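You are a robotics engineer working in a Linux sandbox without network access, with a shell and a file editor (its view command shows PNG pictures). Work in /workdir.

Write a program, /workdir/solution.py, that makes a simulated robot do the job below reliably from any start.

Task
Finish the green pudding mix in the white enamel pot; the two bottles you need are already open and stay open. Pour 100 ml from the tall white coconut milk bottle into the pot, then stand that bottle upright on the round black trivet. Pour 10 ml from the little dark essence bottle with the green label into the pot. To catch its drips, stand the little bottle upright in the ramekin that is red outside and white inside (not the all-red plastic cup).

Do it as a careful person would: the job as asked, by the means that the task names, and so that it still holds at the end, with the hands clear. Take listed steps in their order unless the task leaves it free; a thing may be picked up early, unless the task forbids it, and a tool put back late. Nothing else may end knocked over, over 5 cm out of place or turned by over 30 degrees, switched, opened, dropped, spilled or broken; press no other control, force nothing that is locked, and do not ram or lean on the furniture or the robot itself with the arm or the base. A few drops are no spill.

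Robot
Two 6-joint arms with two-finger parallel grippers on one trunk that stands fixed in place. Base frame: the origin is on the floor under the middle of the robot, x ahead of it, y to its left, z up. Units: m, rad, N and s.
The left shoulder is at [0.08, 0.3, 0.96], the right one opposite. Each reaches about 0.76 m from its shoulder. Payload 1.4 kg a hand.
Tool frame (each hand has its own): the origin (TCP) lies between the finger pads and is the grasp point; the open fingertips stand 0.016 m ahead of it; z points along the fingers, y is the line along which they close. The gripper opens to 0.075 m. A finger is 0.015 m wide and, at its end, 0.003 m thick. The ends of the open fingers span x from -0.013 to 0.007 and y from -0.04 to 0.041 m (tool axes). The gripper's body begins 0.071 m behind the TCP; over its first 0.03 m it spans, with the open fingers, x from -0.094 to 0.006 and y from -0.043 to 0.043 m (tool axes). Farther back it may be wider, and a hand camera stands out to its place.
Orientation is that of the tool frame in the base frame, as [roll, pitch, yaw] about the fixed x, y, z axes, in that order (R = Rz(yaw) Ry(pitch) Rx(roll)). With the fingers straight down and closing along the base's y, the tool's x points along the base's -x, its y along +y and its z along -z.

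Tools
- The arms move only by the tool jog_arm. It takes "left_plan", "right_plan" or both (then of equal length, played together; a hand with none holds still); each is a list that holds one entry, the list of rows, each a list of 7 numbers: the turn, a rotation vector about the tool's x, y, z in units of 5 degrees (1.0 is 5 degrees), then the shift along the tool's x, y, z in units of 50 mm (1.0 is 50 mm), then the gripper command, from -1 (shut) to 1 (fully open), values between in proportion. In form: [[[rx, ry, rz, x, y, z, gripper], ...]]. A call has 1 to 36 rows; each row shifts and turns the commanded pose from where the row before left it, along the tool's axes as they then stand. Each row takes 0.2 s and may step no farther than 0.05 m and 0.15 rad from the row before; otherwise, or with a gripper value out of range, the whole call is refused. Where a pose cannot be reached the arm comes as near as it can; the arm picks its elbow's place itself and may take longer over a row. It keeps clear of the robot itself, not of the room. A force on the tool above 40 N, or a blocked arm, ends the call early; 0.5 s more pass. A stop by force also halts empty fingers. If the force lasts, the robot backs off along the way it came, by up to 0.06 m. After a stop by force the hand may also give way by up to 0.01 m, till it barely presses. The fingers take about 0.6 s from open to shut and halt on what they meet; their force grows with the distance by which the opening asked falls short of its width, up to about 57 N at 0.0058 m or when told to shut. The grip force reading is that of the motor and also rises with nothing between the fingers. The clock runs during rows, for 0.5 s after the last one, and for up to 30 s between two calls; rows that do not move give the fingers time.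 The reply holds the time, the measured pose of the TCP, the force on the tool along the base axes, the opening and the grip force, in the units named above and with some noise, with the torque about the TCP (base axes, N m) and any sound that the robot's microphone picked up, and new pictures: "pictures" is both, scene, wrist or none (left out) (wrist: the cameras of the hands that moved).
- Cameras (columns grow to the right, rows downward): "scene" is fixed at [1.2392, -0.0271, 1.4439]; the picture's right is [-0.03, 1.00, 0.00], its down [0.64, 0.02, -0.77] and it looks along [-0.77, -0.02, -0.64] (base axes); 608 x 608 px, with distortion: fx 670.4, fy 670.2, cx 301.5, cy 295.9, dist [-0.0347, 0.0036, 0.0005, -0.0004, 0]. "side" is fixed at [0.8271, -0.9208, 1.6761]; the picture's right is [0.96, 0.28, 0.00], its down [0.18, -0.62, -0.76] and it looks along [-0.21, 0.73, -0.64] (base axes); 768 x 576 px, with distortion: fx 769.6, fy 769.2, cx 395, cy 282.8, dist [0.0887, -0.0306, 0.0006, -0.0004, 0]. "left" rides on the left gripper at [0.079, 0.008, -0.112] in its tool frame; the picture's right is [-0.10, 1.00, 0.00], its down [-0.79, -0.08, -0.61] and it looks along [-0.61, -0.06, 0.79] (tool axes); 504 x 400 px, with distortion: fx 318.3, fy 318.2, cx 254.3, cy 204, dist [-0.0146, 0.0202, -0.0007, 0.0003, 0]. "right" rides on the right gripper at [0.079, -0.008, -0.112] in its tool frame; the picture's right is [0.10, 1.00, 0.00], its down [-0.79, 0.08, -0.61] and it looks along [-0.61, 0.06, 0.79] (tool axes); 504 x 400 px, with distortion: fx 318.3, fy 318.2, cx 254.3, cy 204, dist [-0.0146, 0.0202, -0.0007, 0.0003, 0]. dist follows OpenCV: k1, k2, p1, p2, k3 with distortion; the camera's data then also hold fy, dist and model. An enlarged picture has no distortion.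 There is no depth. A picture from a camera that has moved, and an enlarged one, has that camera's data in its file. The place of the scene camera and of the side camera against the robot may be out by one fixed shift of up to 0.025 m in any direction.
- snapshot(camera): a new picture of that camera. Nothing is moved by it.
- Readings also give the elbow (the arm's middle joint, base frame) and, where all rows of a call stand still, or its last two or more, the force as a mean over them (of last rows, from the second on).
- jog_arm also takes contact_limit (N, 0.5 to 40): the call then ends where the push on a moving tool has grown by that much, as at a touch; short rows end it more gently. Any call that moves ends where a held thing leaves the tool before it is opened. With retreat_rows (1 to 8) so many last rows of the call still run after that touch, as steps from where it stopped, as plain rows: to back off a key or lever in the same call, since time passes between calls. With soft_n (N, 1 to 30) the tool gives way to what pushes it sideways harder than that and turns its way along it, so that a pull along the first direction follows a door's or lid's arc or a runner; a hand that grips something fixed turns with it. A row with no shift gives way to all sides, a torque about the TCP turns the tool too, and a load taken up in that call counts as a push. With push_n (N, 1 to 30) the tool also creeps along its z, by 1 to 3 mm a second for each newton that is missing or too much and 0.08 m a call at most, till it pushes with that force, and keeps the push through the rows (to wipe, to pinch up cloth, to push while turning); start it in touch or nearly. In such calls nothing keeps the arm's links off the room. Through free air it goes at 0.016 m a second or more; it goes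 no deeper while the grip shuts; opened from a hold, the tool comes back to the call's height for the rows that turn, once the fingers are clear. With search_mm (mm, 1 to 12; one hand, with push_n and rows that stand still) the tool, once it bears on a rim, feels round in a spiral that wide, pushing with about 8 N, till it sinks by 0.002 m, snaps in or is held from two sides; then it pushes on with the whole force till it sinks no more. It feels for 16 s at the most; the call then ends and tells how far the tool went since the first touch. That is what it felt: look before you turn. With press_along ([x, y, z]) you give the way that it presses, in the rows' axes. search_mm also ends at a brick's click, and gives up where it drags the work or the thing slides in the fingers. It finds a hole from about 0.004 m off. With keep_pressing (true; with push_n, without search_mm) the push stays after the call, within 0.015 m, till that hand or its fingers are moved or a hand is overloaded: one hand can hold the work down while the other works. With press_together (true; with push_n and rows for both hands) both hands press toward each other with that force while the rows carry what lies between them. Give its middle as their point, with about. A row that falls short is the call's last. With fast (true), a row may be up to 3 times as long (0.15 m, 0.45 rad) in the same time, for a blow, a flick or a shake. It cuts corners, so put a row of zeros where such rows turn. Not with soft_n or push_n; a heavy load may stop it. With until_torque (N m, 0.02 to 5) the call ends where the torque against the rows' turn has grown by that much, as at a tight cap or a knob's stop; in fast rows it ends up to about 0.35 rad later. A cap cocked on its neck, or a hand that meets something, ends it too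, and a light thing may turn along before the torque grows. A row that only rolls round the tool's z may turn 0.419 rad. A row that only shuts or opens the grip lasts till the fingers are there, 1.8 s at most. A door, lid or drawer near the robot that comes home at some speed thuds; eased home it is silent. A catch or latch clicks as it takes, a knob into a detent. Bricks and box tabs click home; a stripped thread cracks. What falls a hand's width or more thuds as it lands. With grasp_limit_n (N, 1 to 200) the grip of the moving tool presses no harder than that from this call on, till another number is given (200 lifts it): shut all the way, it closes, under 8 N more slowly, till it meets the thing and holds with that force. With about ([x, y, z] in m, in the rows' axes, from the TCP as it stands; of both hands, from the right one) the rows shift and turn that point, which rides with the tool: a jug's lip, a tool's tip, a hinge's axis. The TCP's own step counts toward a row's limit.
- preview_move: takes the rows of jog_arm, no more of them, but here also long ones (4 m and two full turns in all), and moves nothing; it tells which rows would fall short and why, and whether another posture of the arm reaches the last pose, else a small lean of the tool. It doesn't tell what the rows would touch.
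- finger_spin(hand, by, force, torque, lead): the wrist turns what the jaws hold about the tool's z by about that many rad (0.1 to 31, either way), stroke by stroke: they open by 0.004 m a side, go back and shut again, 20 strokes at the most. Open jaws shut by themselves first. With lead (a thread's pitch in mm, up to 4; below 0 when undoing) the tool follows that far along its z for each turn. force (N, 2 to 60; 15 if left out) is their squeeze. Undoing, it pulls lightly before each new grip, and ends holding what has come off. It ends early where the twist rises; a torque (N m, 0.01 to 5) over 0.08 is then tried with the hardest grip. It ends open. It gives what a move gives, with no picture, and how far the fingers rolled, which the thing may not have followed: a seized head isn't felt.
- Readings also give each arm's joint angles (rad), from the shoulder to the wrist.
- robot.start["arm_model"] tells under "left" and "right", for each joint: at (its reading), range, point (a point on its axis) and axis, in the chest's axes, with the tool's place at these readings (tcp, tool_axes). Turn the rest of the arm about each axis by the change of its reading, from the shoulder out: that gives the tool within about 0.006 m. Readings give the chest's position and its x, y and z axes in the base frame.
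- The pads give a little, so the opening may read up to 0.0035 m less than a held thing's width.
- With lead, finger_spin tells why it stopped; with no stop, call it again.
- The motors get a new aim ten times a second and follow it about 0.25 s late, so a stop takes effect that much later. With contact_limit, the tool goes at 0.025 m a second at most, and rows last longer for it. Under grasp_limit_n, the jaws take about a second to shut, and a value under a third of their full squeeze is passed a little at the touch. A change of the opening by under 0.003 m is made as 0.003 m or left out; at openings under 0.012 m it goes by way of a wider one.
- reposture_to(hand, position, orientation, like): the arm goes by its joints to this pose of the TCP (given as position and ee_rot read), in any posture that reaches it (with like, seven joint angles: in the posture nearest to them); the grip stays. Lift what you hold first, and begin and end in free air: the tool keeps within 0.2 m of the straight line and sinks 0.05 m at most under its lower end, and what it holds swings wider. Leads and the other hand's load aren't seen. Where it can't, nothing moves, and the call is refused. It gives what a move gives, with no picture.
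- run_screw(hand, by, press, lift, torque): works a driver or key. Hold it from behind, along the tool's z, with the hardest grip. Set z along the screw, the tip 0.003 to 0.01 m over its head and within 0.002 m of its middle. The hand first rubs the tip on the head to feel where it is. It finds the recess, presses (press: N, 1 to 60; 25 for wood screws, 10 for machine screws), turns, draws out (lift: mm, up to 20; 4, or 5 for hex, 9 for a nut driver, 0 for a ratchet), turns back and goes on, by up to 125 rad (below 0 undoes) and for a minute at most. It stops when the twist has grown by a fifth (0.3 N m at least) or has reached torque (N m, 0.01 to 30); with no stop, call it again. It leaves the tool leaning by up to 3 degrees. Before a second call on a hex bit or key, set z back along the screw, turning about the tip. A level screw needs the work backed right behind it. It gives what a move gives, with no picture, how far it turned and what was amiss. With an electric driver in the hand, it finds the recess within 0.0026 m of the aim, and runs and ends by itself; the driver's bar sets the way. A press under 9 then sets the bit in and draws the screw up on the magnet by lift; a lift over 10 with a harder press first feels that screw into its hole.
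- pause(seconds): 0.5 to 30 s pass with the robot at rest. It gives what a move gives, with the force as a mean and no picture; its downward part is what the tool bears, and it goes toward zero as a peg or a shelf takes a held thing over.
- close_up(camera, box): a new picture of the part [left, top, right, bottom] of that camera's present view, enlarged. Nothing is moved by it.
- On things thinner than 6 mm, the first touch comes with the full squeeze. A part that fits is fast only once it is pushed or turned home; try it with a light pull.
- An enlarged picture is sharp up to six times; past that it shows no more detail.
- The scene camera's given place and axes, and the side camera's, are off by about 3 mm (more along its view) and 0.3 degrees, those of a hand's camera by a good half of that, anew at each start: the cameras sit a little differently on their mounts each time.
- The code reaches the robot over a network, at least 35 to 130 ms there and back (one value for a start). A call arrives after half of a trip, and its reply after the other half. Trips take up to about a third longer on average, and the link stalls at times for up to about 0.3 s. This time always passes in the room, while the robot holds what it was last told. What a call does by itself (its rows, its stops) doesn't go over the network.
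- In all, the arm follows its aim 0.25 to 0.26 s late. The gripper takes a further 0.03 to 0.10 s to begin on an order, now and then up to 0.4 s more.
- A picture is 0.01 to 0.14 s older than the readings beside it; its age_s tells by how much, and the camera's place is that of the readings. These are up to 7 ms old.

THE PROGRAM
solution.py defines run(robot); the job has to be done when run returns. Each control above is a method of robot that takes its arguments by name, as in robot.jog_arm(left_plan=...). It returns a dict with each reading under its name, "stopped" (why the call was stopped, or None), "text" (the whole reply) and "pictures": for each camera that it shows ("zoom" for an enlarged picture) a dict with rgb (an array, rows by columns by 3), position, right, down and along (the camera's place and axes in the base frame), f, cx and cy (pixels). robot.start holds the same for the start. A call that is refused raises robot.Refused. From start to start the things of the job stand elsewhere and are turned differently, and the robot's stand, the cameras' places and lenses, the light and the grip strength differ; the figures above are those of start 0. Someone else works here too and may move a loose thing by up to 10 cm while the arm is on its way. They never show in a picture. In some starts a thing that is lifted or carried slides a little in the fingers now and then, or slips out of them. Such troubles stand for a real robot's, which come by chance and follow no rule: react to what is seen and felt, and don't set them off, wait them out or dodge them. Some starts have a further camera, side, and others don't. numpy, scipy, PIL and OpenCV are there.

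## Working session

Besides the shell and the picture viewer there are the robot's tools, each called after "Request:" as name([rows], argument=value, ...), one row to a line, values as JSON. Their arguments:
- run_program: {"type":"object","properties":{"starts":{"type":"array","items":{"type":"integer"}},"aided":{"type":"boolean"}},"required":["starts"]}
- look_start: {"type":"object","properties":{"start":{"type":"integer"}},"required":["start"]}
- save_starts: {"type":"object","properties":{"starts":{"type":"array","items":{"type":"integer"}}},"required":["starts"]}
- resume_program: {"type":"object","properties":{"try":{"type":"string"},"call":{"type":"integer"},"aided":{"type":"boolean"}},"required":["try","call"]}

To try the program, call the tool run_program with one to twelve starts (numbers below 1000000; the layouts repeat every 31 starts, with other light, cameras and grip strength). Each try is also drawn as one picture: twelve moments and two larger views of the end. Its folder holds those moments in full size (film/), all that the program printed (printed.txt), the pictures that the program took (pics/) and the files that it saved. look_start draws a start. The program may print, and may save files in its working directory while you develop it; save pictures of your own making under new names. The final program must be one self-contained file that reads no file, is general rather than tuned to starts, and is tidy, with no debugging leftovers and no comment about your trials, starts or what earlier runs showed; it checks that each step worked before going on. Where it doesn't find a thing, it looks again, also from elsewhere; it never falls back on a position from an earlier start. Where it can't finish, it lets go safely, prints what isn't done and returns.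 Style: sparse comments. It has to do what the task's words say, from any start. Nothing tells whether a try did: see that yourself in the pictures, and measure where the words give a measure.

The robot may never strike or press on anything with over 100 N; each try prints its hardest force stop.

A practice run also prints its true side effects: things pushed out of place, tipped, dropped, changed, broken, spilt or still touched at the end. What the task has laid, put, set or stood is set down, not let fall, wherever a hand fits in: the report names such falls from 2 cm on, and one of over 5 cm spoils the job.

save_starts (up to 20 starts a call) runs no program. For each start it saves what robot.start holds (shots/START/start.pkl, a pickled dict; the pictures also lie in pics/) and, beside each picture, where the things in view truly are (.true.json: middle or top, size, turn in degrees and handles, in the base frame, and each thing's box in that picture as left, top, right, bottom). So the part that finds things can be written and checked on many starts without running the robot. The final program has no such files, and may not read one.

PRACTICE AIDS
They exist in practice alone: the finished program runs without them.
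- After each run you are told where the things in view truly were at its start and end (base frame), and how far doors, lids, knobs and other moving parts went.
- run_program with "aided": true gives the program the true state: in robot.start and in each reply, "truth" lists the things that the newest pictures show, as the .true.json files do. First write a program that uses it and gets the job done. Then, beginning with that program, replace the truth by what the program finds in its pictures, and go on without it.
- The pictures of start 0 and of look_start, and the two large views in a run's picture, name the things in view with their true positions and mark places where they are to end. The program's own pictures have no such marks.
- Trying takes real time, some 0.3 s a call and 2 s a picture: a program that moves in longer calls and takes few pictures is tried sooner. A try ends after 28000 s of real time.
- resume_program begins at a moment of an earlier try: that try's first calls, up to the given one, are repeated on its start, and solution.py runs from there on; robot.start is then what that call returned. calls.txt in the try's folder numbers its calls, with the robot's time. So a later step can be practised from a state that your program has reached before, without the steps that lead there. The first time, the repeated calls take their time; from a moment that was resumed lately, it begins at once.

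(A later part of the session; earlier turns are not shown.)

```bash
cd /workdir; cat src/c_arm* ; cat dev/build.sh; cat dev/wrap.py
```

```text
class Grip(namedtuple("Grip", "shape dip height ahead")):
    """A bottle in the fingers: their dip when it stands, and where their line meets its axis."""

    @property
    def axis(self):
        return -np.array([np.cos(self.dip), 0, np.sin(self.dip)])

    def point(self, height):
        """A point of the bottle's axis, in the tool frame."""
        return UP * self.ahead + np.multiply.outer(height - self.height, self.axis)

    def overhang(self):
        """How far the bottle's mouth stands ahead of the fingers' front edge, which the stream has to pass."""
        x, _, z = self.point(self.shape.mouth)
        return z - np.interp(x, [-0.075, -0.053, -0.034, -0.016], [-0.048, -0.037, -0.021, -0.001])

    def margin(self):
        """How far the bottle may yet slide till its shoulder or the fingertips are near, or its stream meets a finger."""
        return min(self.shape.outline[1, 1] - 0.007 - self.height, 0.012 - self.ahead, self.overhang() + 0.002)

    def pose(self, foot, heading, back=0.0, up=0.0, dip=0.0):
        """The tool's pose for a bottle standing at foot, or one drawn back, raised and dipped from there."""
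        R = tool_axes(heading, self.dip + dip)
        return foot + UP * (self.height + up) - R[..., 2] * (self.ahead + back), R


class Label:
    """Follows the print on a held bottle in the hand's pictures, which tells how it has slid and turned in the fingers."""

    def __init__(self, view, grip):
        self.first = grip
        radius, top = grip.shape.outline[1]
        self.sigma = radius * view.scale(grip.point(grip.height)) / 45
        around, z = map(np.ravel, np.meshgrid(rad(np.arange(-46, 47, 2)), np.arange(0.011, top - 0.002, radius / 28)))
        ring = rad(np.arange(0, 360, 2))
        collar = np.broadcast_arrays(grip.shape.r[-1] - 0.0018, ring, grip.shape.z[-1])
        self.spots, self.x = np.hstack([[radius + 0 * z, around, z], collar]), np.array([*grip[1:], 0, 0])
        pattern = self.sample(view, self.contrast(view), self.x)
        boldest = np.argsort(-np.abs(pattern))[:1000]
        self.spots, self.pattern = self.spots[:, boldest], pattern[boldest]

    def contrast(self, view):
        return np.tanh((blur(view.log[..., 1], self.sigma) - blur(view.log[..., 1], 3 * self.sigma)) / 0.06)

    def sample(self, view, image, x, every=1):
        """The image at the label's spots, for x = dip, height, ahead, offset along the jaws and spin."""
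        dip, height, ahead, offset, spin = np.moveaxis(x, -1, 0)[..., None]
        radius, around, z = self.spots[:, ::every]
        out, up = radius * np.cos(around + spin), z - height
        uv = view.project(np.stack([out * np.sin(dip) - up * np.cos(dip), offset + radius * np.sin(around + spin),
                                    ahead - out * np.cos(dip) - up * np.sin(dip)], -1))
        return ndimage.map_coordinates(image, [uv[..., 1], uv[..., 0]], order=1) * view.shows(uv)

    def track(self, view):
        """The grip as it is now, or None if the print is not found."""
        image = self.contrast(view)

        def misfit(x):
            return np.r_[2 * (self.sample(view, image, x) - self.pattern), (x - self.x) / [0.15, 0.01, 0.005, 0.0005, 0.02]]

        def fit(x):
            return optimize.least_squares(misfit, x, loss="soft_l1", x_scale=[0.02, 0.001, 0.001, 0.001, 0.02], max_nfev=20).x

        def match(x):
            return unit(self.sample(view, image, x) + 1e-9) @ unit(self.pattern)

        x = fit(self.x)
        if match(x) < 0.85:
            lines = rad(np.arange(-12, 25, 6)), np.arange(-0.012, 0.028, self.first.shape.radius / 18), np.arange(-0.012, 0.013, 0.006)
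            guesses = self.x + np.stack(np.meshgrid(*lines, 0, rad(np.arange(-12, 13, 3))), -1).reshape(-1, 5)
            merits = self.sample(view, image, guesses, 5) @ self.pattern[::5]
            x = max([x, *map(fit, guesses[np.argsort(-merits)[:6]])], key=match)
        if match(x) > 0.65:
            self.x = x
            return Grip(self.first.shape, *x[:3])


class Arm:
    """Moves one soft arm along joint paths, making up for friction and for the sag under a load."""

    FRICTION = np.array([0.0025, 0.007, 0.007, 0.0055, 0.0036, 0.0036])
    STIFFNESS = np.array([80.0, 80.0, 80.0, 10.0, 10.0, 10.0])
    OPEN = 0.075
    HEAVY = 0.17
    # Balls (x, y, z, radius) that fill the hand; those of a finger count y from its pad.
    FINGER = np.array([(-0.003, 0, 0.005, 0.011), (-0.012, 0.002, -0.028, 0.02), (-0.008, 0.006, -0.062, 0.02),
                       (-0.045, 0.006, -0.058, 0.022), (-0.078, 0.006, -0.068, 0.02)])
    BODY = np.array([(-0.044, 0, -0.1, 0.055), (-0.044, 0, -0.15, 0.045), (0.04, 0, -0.115, 0.015), (0.086, 0, -0.12, 0.015)])

    def __init__(self, robot, side):
        self.robot, self.side = robot, side
        self.kin = Kinematics(robot.start["arm_model"][side], np.array(robot.start["chest position"]))
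        self.bias = np.eye(3)  # turn from the tool's axes as read to the true ones
        self.droop = 0.0  # how much lower the hand truly is than read
        self.trim, self.way = np.zeros(6), np.zeros(6)
        self.opening, self.grip, self.label, self.mass = self.OPEN, None, None, 0.0
        self.read(robot.start)
        self.aim, self.goal = self.kin.pose(self.q), self.q

    def read(self, reply):
        R = Rotation.from_euler("xyz", reply[self.side + "_ee_rot"]).as_matrix()
        self.q = self.kin.solve(np.array(reply[self.side + "_position"]), R)[0]
        self.width, self.time = reply[self.side + "_width"], reply["time_s"]

    def pose(self, q=None):
        p, R = self.kin.pose(self.q if q is None else q)
        return p, R @ self.bias

    def solve(self, p, R):
        return self.kin.solve(p, R @ self.bias.T)

    def held(self, q=None):
        """Foot and axis of the bottle in the hand."""
        p, R = self.pose(q)
        return p + R @ self.grip.point(0.0), R @ self.grip.axis

    def grip_on(self, bottle, foot):
        """The grip that the fingers, as they are now, have on a standing bottle."""
        p, R = self.pose()
        dip = np.arcsin(-R[2, 2])
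        ahead = (foot - p) @ level(bearing(R[:, 2])) / np.cos(dip)
        return Grip(bottle, dip, p[2] - ahead * np.sin(dip) - foot[2], ahead)

    def tilt(self, q=None):
        return np.arccos(self.held(q)[1][..., 2])

    def balls(self, q, grip=None):
        """Middles and radii of balls that fill the arm and the bottle in its hand."""
        joints, R = self.kin.chain(q)
        finger = self.FINGER + [0, grip.shape.radius if grip else self.OPEN / 2, 0, 0]
        hand = [self.BODY, finger, finger * [1, -1, 1, 1]]
        if grip:
            hand.append(np.c_[grip.point(grip.shape.balls[0]), grip.shape.balls[1]])
        hand = np.vstack(hand)
        along = np.r_[np.linspace(0.4, 2, 9), 3]
        links = np.maximum(0, 1 - np.abs(along[:, None] - np.arange(5))) @ joints
        middles = joints[..., 4:, :] + hand[:, :3] @ np.swapaxes(R @ self.bias, -1, -2)
        return np.concatenate([middles, links], -2), np.r_[hand[:, 3], np.full(len(along), 0.045)]

    def sag(self, q, grip):
        """How far each joint gives for a kilogram of bottle."""
        p, R = self.kin.pose(q[..., None, :] + np.vstack([np.zeros(6), 1e-4 * np.eye(6)]))
        z = (p + R @ (grip.point(0.35 * grip.shape.height) if grip else np.zeros(3)))[..., 2]
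        return -9.81 * (z[..., 1:] - z[..., :1]) / 1e-4 / self.STIFFNESS

    def lag(self, q, grip, mass):
        """How far the TCP hangs under its command."""
        return norm(self.kin.pose(q - mass * self.sag(q, grip))[0] - self.kin.pose(q)[0], axis=-1)

    def rows_to(self, q):
        p, R = self.kin.pose(q)
        shift, spin = p - self.aim[0], turn_of(self.aim[1].T @ R)
        count = int(max(norm(shift) / 0.048, norm(spin) / 0.145)) + 1
        rows = [[*spin / count / rad(5), *shift @ self.aim[1] @ turn(spin * i / count) / count / 0.05] for i in range(count)]
        self.aim = p, R
        return rows

    def send(self, rows, **options):
        for first in range(0, len(rows), 36):
            plan = [[*map(float, row), 2 * self.opening / self.OPEN - 1] for row in rows[first:first + 36]]
            reply = self.robot.jog_arm(**{self.side + "_plan": [plan]}, **options)
            self.read(reply)
            slipped = self.grip and self.width < self.grip.shape.radius
            if slipped:
                self.grip, self.mass = None, 0.0
            if reply["stopped"]:
                # The robot now aims at where it stopped, and has since sunk under its load.
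                self.aim = self.kin.pose(self.q - 0.8 * self.mass * self.sag(self.q, self.grip))
                self.goal, self.way = self.q, np.zeros(6)
            if slipped or reply["stopped"]:
                raise Upset(self, "the bottle slipped out of the fingers" if slipped else reply["stopped"])
        return reply

    def look(self, in_tool_frame=False):
        """What the hand's camera shows, with the gripper blanked out."""
        view = View(self.send([[0.0] * 6], pictures="wrist")["pictures"][self.side])
        p, R = self.kin.pose(self.q)
        view.eye, view.axes = (view.eye - p) @ R, view.axes @ R
        pad = self.width / 2 - 0.001
        finger = np.array([(0.008, pad, 0.018), (-0.014, pad, 0.018), (0.008, pad + 0.006, 0.018), (-0.094, pad, -0.05),
                           (0.008, pad, -0.07), (0.008, pad + 0.028, -0.06)])
        body = np.array([(x, y, z) for x in (-0.094, 0.008) for y in (-0.06, 0.06) for z in (-0.1, -0.064)])
        for part in (finger, finger * [1, -1, 1], body):
            view.hide_hull(part)
        if not in_tool_frame:
            p, R = self.pose()
            view.eye, view.axes = p + R @ view.eye, view.axes @ R.T
        return view

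    def check_grip(self):
        self.grip = self.label.track(self.look(in_tool_frame=True)) or self.grip

    def loose(self):
        """Whether the bottle has slid so far that it wants a new grip."""
        now, first = self.grip, self.label.first
        return abs(now.dip - first.dip) > rad(14) or now.margin() < min(first.margin() - 0.003, 0)

    def wait(self, seconds):
        self.send([[0.0] * 6] * max(1, round(seconds / 0.2)))

    def set_opening(self, opening):
        self.opening = opening
        self.wait(0.8)

    def command(self, goal):
        """The joint angles to ask for, and by how much they lead the goal for friction and load."""
        lead = self.FRICTION * self.way - self.mass * self.sag(goal, self.grip)
        aim = np.clip(goal + lead + self.trim, self.kin.low + 0.01, self.kin.high - 0.01)
        return aim + max(0, self.kin.bend + self.kin.LEAST_BEND - aim[2]) * np.array([0, -0.5, 1, -0.5, 0, 0]), lead

    def follow(self, path, pace=1.0, mass=None, wait=0.2, free=True):
        """Runs along a path of joint angles, while the load changes to mass. Free: nothing is touched at its end."""
        path = np.vstack([self.goal, path])
        p, R = self.kin.pose(path)
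        steps = np.maximum(norm(np.diff(p, axis=0), axis=1) / 0.03, norm(np.diff(R, axis=0), axis=(1, 2)) / 0.13)
        effort = np.r_[0, np.cumsum(steps + 1e-9)]
        t = np.linspace(0, 1, int(effort[-1] / pace) + 3)[1:]
        t = t * t * (3 - 2 * t)
        goals = np.transpose([np.interp(t * effort[-1], effort, joint) for joint in path.T])
        masses = self.mass + t * (0.0 if mass is None else mass - self.mass)
        rows = []
        for goal, self.mass in zip(goals, masses):
            self.way, self.goal = np.clip(self.way + (goal - self.goal) / 0.002, -1, 1), goal
            aim, lead = self.command(goal)
            rows += self.rows_to(aim)
        rows += [[0.0] * 6] * round(wait / 0.2)
        sliding = free & (np.abs(self.way) > 0.99)
        if self.mass > self.HEAVY:
            # Ease off till friction helps to bear the load, or the robot takes its sag for a blocked arm.
            self.way[1:4] = 0.98 * np.sign(self.sag(goal, self.grip)[1:4])
            rows += [[0.0] * 6] + self.rows_to(self.command(goal)[0])
        self.send(rows)
        self.trim = np.where(sliding, np.clip(aim - lead - self.q, -0.03, 0.03), self.trim)
        self.goal = np.where(sliding, aim - lead - self.trim, goal)

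    def settle(self, q, tolerance):
        """Corrects what is left of a move, unless the load is such that the arm would stick and jump."""
        for _ in range(2):
            if self.mass < self.HEAVY and norm(self.pose(q)[0] - self.pose()[0]) > tolerance:
                self.goal = self.q
                self.follow(q)

    def line(self, p, R=None, tolerance=1.0, **how):
        p0, R0 = self.pose()
        t = np.linspace(0, 1, 9)[1:, None]
        path = self.solve(p0 + t * (p - p0), R0 @ turn(t * turn_of(R0.T @ (R0 if R is None else R))))[0]
        self.follow(path, **how)
        self.settle(path[-1], tolerance)

    def weigh(self):
        """Takes what the lift has left in the trim to be the bottle's own weight."""
        sag, weight = self.sag(self.q, self.grip), self.FRICTION ** -2
        more = max(-self.mass, -(weight * sag) @ self.trim / ((weight * sag) @ sag))
        self.mass, self.trim = self.mass + more, self.trim + more * sag
#!/bin/bash
cd /workdir; cat src/[a-z]_*.py > solution.py; [ "$1" = dev ] && cat dev/wrap.py >> solution.py; [ -n "$2" ] && cat $2 >> solution.py; python -c "import ast;ast.parse(open('solution.py').read())"; wc -l solution.py


# ---- practice logging ----
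import time as _time, traceback as _tb
np.set_printoptions(precision=3, suppress=True, linewidth=200)
_LOG=open('log.txt','w');_T={};_S={'t':0,'n':0,'pic':0}
_NAMES={'coconut milk bottle':MILK,'pandan essence bottle':ESSENCE,'enamel pot':POT,'ramekin':RAMEKIN,'trivet':TRIVET,'fluted pudding mould':MOULD}
def _log(*a): print('[%d %.0fs p%d]'%(_S['n'],_S['t'],_S['pic']),*a,file=_LOG,flush=True)
def _note(r):
    _S['t']=r.get('time_s',_S['t']);_S['pic']+=len(r.get('pictures') or {})
    for t in r.get('truth') or []:
        if t['name'] in _NAMES and 'centre' in t: _T[_NAMES[t['name']]]=t
def _foot(sh):
    t=_T.get(sh)
    if not t: return np.full(3,np.nan)
    p=np.array(t['centre'],float);p[2]=t['foot_top_z'][0]
    return p+(0.024*level(np.array(rad(t['yaw']))) if sh is POT else 0)
mm=lambda v:(np.asarray(v)*1000).round(1)
class _Robot:
    def __init__(s,r): s.r=r;s.start=r.start;s.Refused=r.Refused;_note(r.start)
    def __getattr__(s,n):
        def f(**k):
            r=getattr(s.r,n)(**k);_S['n']+=1;_note(r)
            odd=[l for l in r['text'].split('\n') if any(w in l for w in('reach','sound','hear','short','thud','near as'))]
            if r.get('stopped') or odd: _log('!!',r.get('stopped'),odd)
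            return r
        return f
def _wrap(cls,name,after):
    f=getattr(cls,name)
    def g(s,*a,**k):
        r=f(s,*a,**k)
        try: after(s,r,*a,**k)
        except Exception: _log(_tb.format_exc())
        return r
    setattr(cls,name,g)
_wrap(Room,'find',lambda s,r,sh,v:_log('find',sh.name,r,*((s.places[sh],'err',mm(s.places[sh]-_foot(sh))) if sh in s.places else ()),*(('handle',np.degrees(s.handle).round(),(_T[POT]['yaw']+180)%360) if sh is POT and POT in _T and s.handle is not None else ())))
_wrap(Room,'candidates',lambda s,r,sh,v:_log('  cand',sh.name,[('%.2f'%c[0],*c[1][:2].round(3).tolist()) for c in r[:3]]))
_wrap(Room,'inspect',lambda s,r,sh,*a:_log('  inspect',sh.name,{c:('%.2f'%h[0],mm(h[1]-_foot(sh)).tolist()) for c,h in r.items()}))
_wrap(Room,'align',lambda s,r,sh,f:_log('align',sh.name,mm(f-_foot(sh))))
_wrap(Room,'refine',lambda s,r,sh:_log('refine',sh.name,'err',mm(r-_foot(sh))))
_wrap(Cook,'recover',lambda s,r,arm,d:_log('recovered',arm.side))
_wrap(Cook,'choose',lambda s,r,st,a:_log('choose',r and (r[0].side,round(np.degrees(r[1].dip)),r[1].height)))
def _fol(s,r,path,*a,**k):
    g=np.atleast_2d(path)[-1];_log('  follow',s.side[0],k,'lag',mm(norm(s.aim[0]-s.kin.pose(s.q)[0])),'p',s.pose()[0],'err',mm(s.pose()[0]-s.pose(g)[0]),'dq',mm(s.q-g),'trim',mm(s.trim),'q3 %.2f'%s.q[2])
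_wrap(Arm,'follow',_fol)
_wrap(Arm,'weigh',lambda s,r:_log('weigh %.3f'%s.mass,mm(s.trim)))
_wrap(Arm,'set_opening',lambda s,r,o:_log('opening',o,s.width))
def _look(s,r,*a):
    p,R=s.arm.pose();_log('look',s.shape.name,r,'score %.2f'%_S.get('score',0),'tool',mm((s.foot+UP*.0-p)@R),'err',mm(s.foot-_foot(ESSENCE if s.shape is ESSENCE_TOP else s.shape)),'bias',np.degrees(turn_of(s.arm.bias)).round(1))
_wrap(Sightings,'look',_look)
_wrap(Shape,'search',lambda s,r,*a,**k:_S.update(score=r[0][0] if r else 0))
def _held(c,tag):
    for arm in c.arms:
        if arm.grip:
            v=c.room.view('scene');sh=arm.grip.shape;t=_T.get(sh);f,a=arm.held()
            if t: _log('held',tag,sh.name,'centre err(tool)',mm((np.array(t['centre'])-f-a*sh.height/2)@arm.pose()[1]),'tilt',t['tilt'],np.degrees(np.arccos(a[2])).round(1),'w',arm.width)
def _grasp(s,r,arm,grip,st):
    _log('grasp',r,arm.grip and (np.degrees(arm.grip.dip).round(1),mm(arm.grip[2:])));_held(s,'grasp')
_wrap(Cook,'grasp',_grasp)
_wrap(Cook,'pick',lambda s,r,st:_held(s,'lifted'))
_wrap(Cook,'roll_to',lambda s,r,arm,tilt,**k:_log('roll %.1f -> %.2f'%(np.degrees(tilt),np.degrees(arm.tilt()))) if tilt>REST_TILT+.11 else None)
_wrap(Cook,'pour',lambda s,r,*a:_held(s,'poured'))
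_wrap(Cook,'put_back',lambda s,r,*a:_log('PUT BACK'))
def _track(s,r,v):
    _log('track',s.first.shape.name[:4],bool(r),((s.x-np.r_[s.first[1:],0,0])*[57.3,1e3,1e3,1e3,57.3]).round(1),'match %.2f'%(unit(s.sample(v,s.contrast(v),s.x)+1e-9)@unit(s.pattern)))
_wrap(Label,'track',_track)
_wrap(Cook,'set_down',lambda s,r,arm,*a:_log('set_down',r,'droop',mm(arm.droop)))
_wrap(Room,'update',lambda s,r,*a:_S.update(seen=r))
_wrap(Cook,'stands',lambda s,r,st:_log('stands',r,'seen',st.bottle in _S['seen'],'true offset',mm(_foot(st.bottle)-_foot(st.holder)),'tilt',_T.get(st.bottle,{}).get('tilt')))
_wrap(Cook,'hover',lambda s,r,*a:_held(s,'hover'))
_wrap(Window,'edge',lambda s,r:(_log('  window',s.camera,np.isfinite(r[1]).sum(),mm(np.median(r[0])),mm(np.median(r[1])*30)),_W.append((_S['pic'],s.camera,s.points[::8,::40],s.room.cameras[s.camera].eye.copy(),s.room.places[POT].copy(),[a.balls(a.q,a.grip) for a in s.room.arms],_S.get('go',0)))))
_W=[]
def _read(s,r): _log('GAUGE %.2f +- %.2f'%r);_S['go']=_S.get('go',0)+1
_wrap(Gauge,'read',_read)
_wrap(Gauge,'__init__',lambda s,r,room:(_log('GAUGE set',len(s.windows)),_S.update(go=_S.get('go',0)+1)))
_plan_pour=plan_pour
def plan_pour(room,arm,grip,mass,*a):
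    r=_plan_pour(room,arm,grip,mass,*a)
    if arm.grip: _log('pour plan',r[0],'cost %.2f hidden %.2f'%(r[1],room.hidden_level(arm,r[0],grip)),'mouth',mm(arm.held(r[0])[0]+arm.held(r[0])[1]*grip.shape.height-room.places[POT]))
    return r
_run=run;_cook=[]
_wrap(Cook,'__init__',lambda s,r,rb:_cook.append(s))
def run(robot):
    import pickle
    try: _run(_Robot(robot))
    except Exception: print(_tb.format_exc()[-700:] if "end of exp" not in _tb.format_exc() else "");_log(_tb.format_exc())
    pickle.dump(_W,open('windows.pkl','wb'))
```

```bash
cd /workdir; cat src/g_job*; cat runs/036_start215/printed.txt; ls runs/036_start215
```

```text
class Sightings:
    """A standing thing as one hand's camera sees it from several poses; these also show how the hand is truly turned."""

    def __init__(self, arm, shape, foot):
        self.arm, self.shape, self.foot, self.seen = arm, shape, foot, []
        self.mark = 0.9 * shape.height
        self.expected = foot[2] + self.mark

    def look(self, span, rise):
        arm, shape = self.arm, self.shape
        view = arm.look()
        # White edges fade against the wall, so from near by that bottle's width doesn't tell its distance.
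        ranging = not (self.seen and shape is MILK)
        spread = 0.03 if ranging else 0.0005, 0.03, 0.02, 0.02 if self.seen else 0.08
        hits = shape.search(view, self.foot, (span * ranging, span, rise), spread)
        if not hits or hits[0][0] < 0.2:
            return False
        _, foot, axis = hits[0]
        p, R = arm.pose()
        mark = foot + axis * self.mark
        ray, far = unit(mark - view.eye), norm(mark - view.eye)
        across = unit(np.cross(ray, axis))
        frame = np.array([across, np.cross(ray, across), ray])
        weights = 1 / (0.001 + far * np.array([0.006, 0.008, 0.04 if ranging else 1]))
        self.seen.append((p, arm.kin.pose(arm.q)[1], (mark - p) @ R, axis @ R, weights[:, None] * frame, frame))
        x = optimize.least_squares(self.misfit, np.r_[turn_of(arm.bias), mark], loss="soft_l1", x_scale=0.01).x
        arm.bias = turn(x[:3])
        mark = p + arm.pose()[1] @ self.seen[-1][2]
        self.foot = mark + ray * ((x[3:] - mark) @ ray) - UP * self.mark
        return True

    def misfit(self, x):
        bias, mark = turn(x[:3]), x[3:]
        errors = [x[:3] / 0.05, [(mark[2] - self.expected) / 0.012]]
        for p, R, point, axis, weighted, frame in self.seen:
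            errors += [weighted @ (p + R @ bias @ point - mark), frame @ (R @ bias @ axis - UP) / [0.015, 0.06, 0.06]]
        return np.concatenate(errors)


class Cook:
    def __init__(self, robot):
        self.arms = [Arm(robot, "left"), Arm(robot, "right")]
        self.room = Room(robot, self.arms)
        self.doses = {step.bottle: Dose(step) for step in STEPS}
        self.standing = {}  # for each bottle that was set down at its holder, whether it has been seen there since

    def travel(self, arm, q, tolerance=1.0):
        skip = [arm.grip.shape] if arm.grip else []
        arm.follow(plan_travel(self.room, arm, q, skip)[1:])
        arm.settle(q, tolerance)

    def park(self, arm):
        heading = np.sign(arm.kin.base[1]) * rad(40)
        p = arm.kin.base + 0.29 * level(heading) + 0.09 * UP
        if norm(arm.pose()[0] - p) > 0.04:
            self.travel(arm, arm.solve(p, tool_axes(heading, arm.grip.dip if arm.grip else rad(45)))[0])

    def survey(self):
        for arm in self.arms:
            self.park(arm)
        self.locate(POT)
        self.room.level_cameras()
        self.room.update()

    def locate(self, shape):
        """Where a thing stands now. If it doesn't show, the arms get out of the way, and then look themselves."""
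        room = self.room
        if not room.update([shape]):
            for arm in self.arms:
                self.park(arm)
            if not room.update([shape]):
                room.places.pop(shape, None)
                if not room.update([shape]) and not any(self.scan(arm, shape) for arm in self.arms if not arm.grip):
                    raise Trouble("the %s is nowhere to be seen" % shape.name)
        return room.places[shape]

    def scan(self, arm, shape):
        """Looks over the table with a hand's camera."""
        room = self.room
        for out, dip in ((0.36, 58), (0.32, 85)):
            for heading in -np.sign(arm.kin.base[1]) * rad([15, 55]):
                self.travel(arm, arm.solve(arm.kin.base + out * level(heading) + 0.07 * UP, tool_axes(heading, rad(dip)))[0])
                hits = shape.search(arm.look(), room.MIDDLE, (0.45, 0.45, 0), (0.05, 0.05, 0.04, 0.05))
                for score, foot, _ in hits[:1]:
                    sightings = Sightings(arm, shape, np.r_[foot[:2], TABLE])
                    if score > shape.sure and room.vacant(shape, foot) and sightings.look(0.07, 0.04):
                        room.places[shape] = np.r_[sightings.foot[:2], TABLE]
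                        self.park(arm)
                        return True
        self.park(arm)
        return False

    def choose(self, step, arms):
        """The arm and the grip that suit taking, pouring and leaving the bottle best, or None if none will do."""
        options = []
        for arm in arms:
            for grip in step.grips:
                cost = np.abs(np.subtract(grip[1:], step.grips[0][1:])) @ [1, 10, 40] + 2 * plan_pick(self.room, arm, grip, step)[1]
                cost += plan_place(self.room, arm, grip, self.room.places[step.holder] + UP * step.floor, step.holder)[1]
                if cost < 6:
                    options.append((cost + plan_pour(self.room, arm, grip, step.mass)[1], arm, grip))
        return min(options, key=lambda option: option[0])[1:] if options else None

    def pick(self, step):
        room = self.room
        self.standing.pop(step.bottle, None)
        for _ in range(6):
            for shape in (step.holder, step.bottle):
                self.locate(shape)
            room.refine(step.bottle)
            for _ in range(4):
                choice = self.choose(step, self.arms)
                if choice:
                    break
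                # The fixed cameras may show things farther off than they are; the hand's look will tell.
                room.align(step.bottle, room.places[step.bottle] - [0.01, 0, 0])
            else:
                raise Trouble("no arm can get at the %s" % step.bottle.name)
            arm, grip = choice
            for other in self.arms:
                if other is not arm:
                    self.park(other)
            if self.grasp(arm, grip, step):
                self.lift(arm, pace=0.3, mass=step.mass)
                arm.weigh()
                return
        raise Trouble("the %s could not be grasped" % step.bottle.name)

    def grasp(self, arm, grip, step):
        """Closes in on the bottle, looking again at each stage, and shuts the fingers on it."""
        room, bottle = self.room, step.bottle
        planned, heading = room.places[bottle], plan_pick(room, arm, grip, step)[0]
        self.travel(arm, arm.solve(*grip.pose(planned, heading, *step.looks[0]))[0])
        in_sight = bottle in room.update()
        if norm(room.places[bottle] - planned) > 0.015:
            return False
        sightings = Sightings(arm, bottle, planned)
        if not sightings.look(0.06, 0.03):
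            room.mistakes.setdefault(bottle, []).append((room.places.pop(bottle), 0.03))
            return False
        if not in_sight and norm((sightings.foot - planned)[:2]) > 0.03:
            room.places[bottle] = np.r_[sightings.foot[:2], planned[2]]
        room.align(bottle, sightings.foot)
        choice = self.choose(step, [arm])
        if not choice:
            return False
        grip, came_by = choice[1], heading
        heading = plan_pick(room, arm, grip, step)[0]
        if abs(heading - came_by) > rad(20):
            self.travel(arm, arm.solve(*grip.pose(sightings.foot, heading, *step.looks[0]))[0])
        for tries, look in enumerate(step.looks[1:] + 2 * step.looks[-1:]):
            p, R = grip.pose(sightings.foot, heading, *look)
            if tries >= len(step.looks) - 1 and abs((p - arm.pose()[0]) @ R[:, 1]) < 0.002:
                break
            arm.line(p, R, 0.003, pace=0.7)
            if not sightings.look(0.012, 0.012):
                self.back_off(arm)
                return False
        room.align(bottle, sightings.foot)
        arm.line(*grip.pose(sightings.foot, heading), 0.004, pace=0.4)
        if arm.grip_on(bottle, sightings.foot).margin() > -0.003:
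            arm.set_opening(0.0)
        if abs(arm.width + 0.002 - 2 * bottle.radius) > 0.005:
            arm.set_opening(arm.OPEN)
            self.back_off(arm)
            return False
        grip = arm.grip_on(bottle, sightings.foot)
        arm.label = Label(arm.look(in_tool_frame=True), grip)
        arm.grip, arm.droop = grip, sightings.foot[2] - planned[2]
        return True

    def lift(self, arm, **how):
        p = arm.pose()[0]
        arm.line(p + 0.085 * (UP - 0.25 * level(bearing(p - arm.kin.base))), **how)
        arm.check_grip()

    def back_off(self, arm):
        p, R = arm.pose()
        arm.line(p - 0.045 * R[:, 2], pace=0.4)
        arm.line(p - 0.08 * R[:, 2] + 0.025 * UP)

    def pour(self, arm, dose, heed):
        """Brings the bottle over the pot and pours for as long as all is in order."""
        room, pot = self.room, self.locate(POT)
        rest, cost = plan_pour(room, arm, arm.grip, arm.mass, heed)
        if cost > 2.4 + heed:
            raise Trouble("the pot is out of reach")
        self.travel(arm, rest, 0.012)
        self.roll_to(arm, REST_TILT + rad(6))
        self.roll_to(arm, REST_TILT, free=False)
        arm.check_grip()
        if not room.update([POT]) or norm(room.places[POT] - pot) > 0.01:
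            return
        dose.begin(Gauge(room))
        mass = arm.mass
        for _ in range(60):
            if dose.done() or not dose.gauge or arm.loose():
                return
            dose.running = True
            self.roll_to(arm, dose.tilt(), pace=0.7, wait=dose.HOLD, mass=max(0, mass - (dose.poured - dose.before) / 1000))
            self.end_go(arm, dose)
        raise Trouble("no more runs out of the %s" % dose.step.bottle.name)

    def end_go(self, arm, dose):
        """Rolls the bottle back, lets the mix settle and books what has run out."""
        tipped, tilt = arm.q, arm.tilt()
        self.roll_to(arm, REST_TILT, wait=2.4, free=False)
        arm.check_grip()
        dose.book(min(tilt, arm.tilt(tipped)))

    def roll_to(self, arm, tilt, **how):
        """Rolls the wrist alone until the bottle has this tilt."""
        path = arm.q + np.outer(np.sign(arm.q[5]) * np.linspace(0.3, 2.05, 50) - arm.q[5], np.eye(6)[5])
        q = arm.goal.copy()
        q[5] = np.interp(tilt, np.maximum.accumulate(arm.tilt(path)), path[:, 5])
        arm.follow(q, **how)

    def place(self, arm, step):
        """Stands the bottle at its holder, unless that has moved by the time the hand is over it."""
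        room = self.room
        self.locate(step.holder)
        foot = room.refine(step.holder) + UP * step.floor
        heading = self.hover(arm, foot, step.holder)
        room.update([step.holder])
        if norm((room.places[step.holder] - foot)[:2]) < 0.008 and self.set_down(arm, foot, heading, step.leeway):
            self.standing[step.bottle] = Sightings(arm, step.top, room.places[step.bottle] + UP * arm.droop).look(0.02, 0.015)
            self.park(arm)

    def put_back(self, arm):
        """Stands the bottle where it came from, straight away if it still hangs over that place."""
        foot = self.room.places[arm.grip.shape]
        over = arm.tilt() < rad(30) and norm((arm.held()[0] - foot)[:2]) < 0.04
        self.set_down(arm, foot, bearing(arm.pose()[1][:, 2]) if over else self.hover(arm, foot), 0.04)

    def hover(self, arm, foot, holder=None):
        heading, cost = plan_place(self.room, arm, arm.grip, foot, holder)
        if cost > 3:
            raise Trouble("the place for the %s is out of reach" % arm.grip.shape.name)
        self.travel(arm, arm.solve(*arm.grip.pose(foot, heading, up=0.06 + max(arm.droop, 0)))[0], 0.004)
        arm.check_grip()
        return heading

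    def set_down(self, arm, foot, heading, leeway):
        """Lowers the bottle till it stands and lets go; comes up again if it meets something too soon, or nothing."""
        bottle, mass, floor = arm.grip.shape, arm.mass, foot + UP * arm.droop

        def lower(up, **how):
            arm.line(*arm.grip.pose(floor, heading, up=up), free=False, **how)
            return arm.held()[0][2] - floor[2]

        lower(0.015, pace=0.5)
        arm.check_grip()
        for up in np.arange(-0.002, -0.04, -0.007):
            high = lower(up, pace=0.12, mass=0.0)
            if high > up + 0.006:
                break
        if not up + 0.006 < high < leeway:
            lower(0.07, pace=0.5, mass=mass)
            return False
        lower(high - 0.002, pace=0.5)
        self.room.places[bottle] = np.r_[arm.held()[0][:2], foot[2]]
        arm.grip = None
        arm.set_opening(min(arm.OPEN, 1.3 * 2 * bottle.radius))
        self.back_off(arm)
        arm.opening = arm.OPEN
        return True

    def stands(self, step):
        """Whether the bottle stands at its holder; where the fixed cameras don't make it out, the hand's last look counts."""
        room = self.room
        seen = step.bottle in room.update([step.holder, step.bottle])
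        if seen or not self.standing[step.bottle]:
            foot = room.places[step.bottle] if seen else self.locate(step.bottle)
            off = norm((foot - room.places[step.holder])[:2])
            self.standing[step.bottle] = off < step.holder.radius - 0.8 * step.bottle.radius
        return self.standing[step.bottle]

    def recover(self, arm, dose):
        if not arm.grip:
            arm.set_opening(arm.OPEN)
            self.back_off(arm)
            return
        if dose.running:
            self.end_go(arm, dose)
        self.lift(arm, pace=0.5)

    def do(self, step):
        """Takes whichever move is due, by what is in the hands and what has been poured, till the step is done."""
        dose, upset, heed, regrips = self.doses[step.bottle], None, 0.6, 0
        for _ in range(20):
            arm = next((arm for arm in self.arms if arm.grip), None)
            try:
                if upset:
                    self.recover(upset.arm, dose)
                elif not arm:
                    if step.bottle in self.standing and self.stands(step):
                        return
                    self.pick(step)
                elif dose.done():
                    self.place(arm, step)
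                elif arm.loose():
                    arm.label.first, regrips = arm.grip, regrips + 1
                    if regrips < 3 and plan_place(self.room, arm, arm.grip, self.room.places[step.bottle])[1] < 2:
                        self.put_back(arm)
                else:
                    self.pour(arm, dose, heed)
                    heed = 2.0
                upset = None
            except Upset as error:
                upset = error
        raise Trouble(upset or "the step with the %s does not come to an end" % step.bottle.name)

    def let_go(self):
        """Stands a bottle that is still in a hand back where it came from, and clears the hands away."""
        for arm in self.arms:
            if arm.grip:
                self.put_back(arm)
            self.park(arm)

    def report(self):
        for step in STEPS:
            dose, name = self.doses[step.bottle], step.bottle.name
            amount = "%.1f of %d ml poured from the %s" % (dose.poured, step.millilitres, name)
            if abs(dose.poured - step.millilitres) > 0.1 * step.millilitres:
                print("Not done: about", amount)
            else:
                print("Not sure: about" if dose.guessed or dose.running else "Measured:", amount)
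            if not self.standing.get(step.bottle):
                print("Not done: the %s is not seen standing at the %s" % (name, step.holder.name))


def run(robot):
    cook = Cook(robot)
    try:
        cook.survey()
        # The second round checks that all still holds, and mends what doesn't.
        for step in STEPS + STEPS:
            cook.do(step)
    except (Trouble, robot.Refused) as trouble:
        print("Stopped:", trouble)
        try:
            cook.let_go()
        except (Trouble, robot.Refused) as trouble:
            print("Could not clear the hands:", trouble)
    cook.report()
Stopped: the controller broke the call off; the robot may have moved
Not done: about 0.0 of 100 ml poured from the milk bottle
Not done: the milk bottle is not seen standing at the trivet
Not done: about 0.0 of 10 ml poured from the essence bottle
Not done: the essence bottle is not seen standing at the ramekin
calls.txt
film
film.png
log.txt
pics
printed.txt
solution.py
windows.pkl
```

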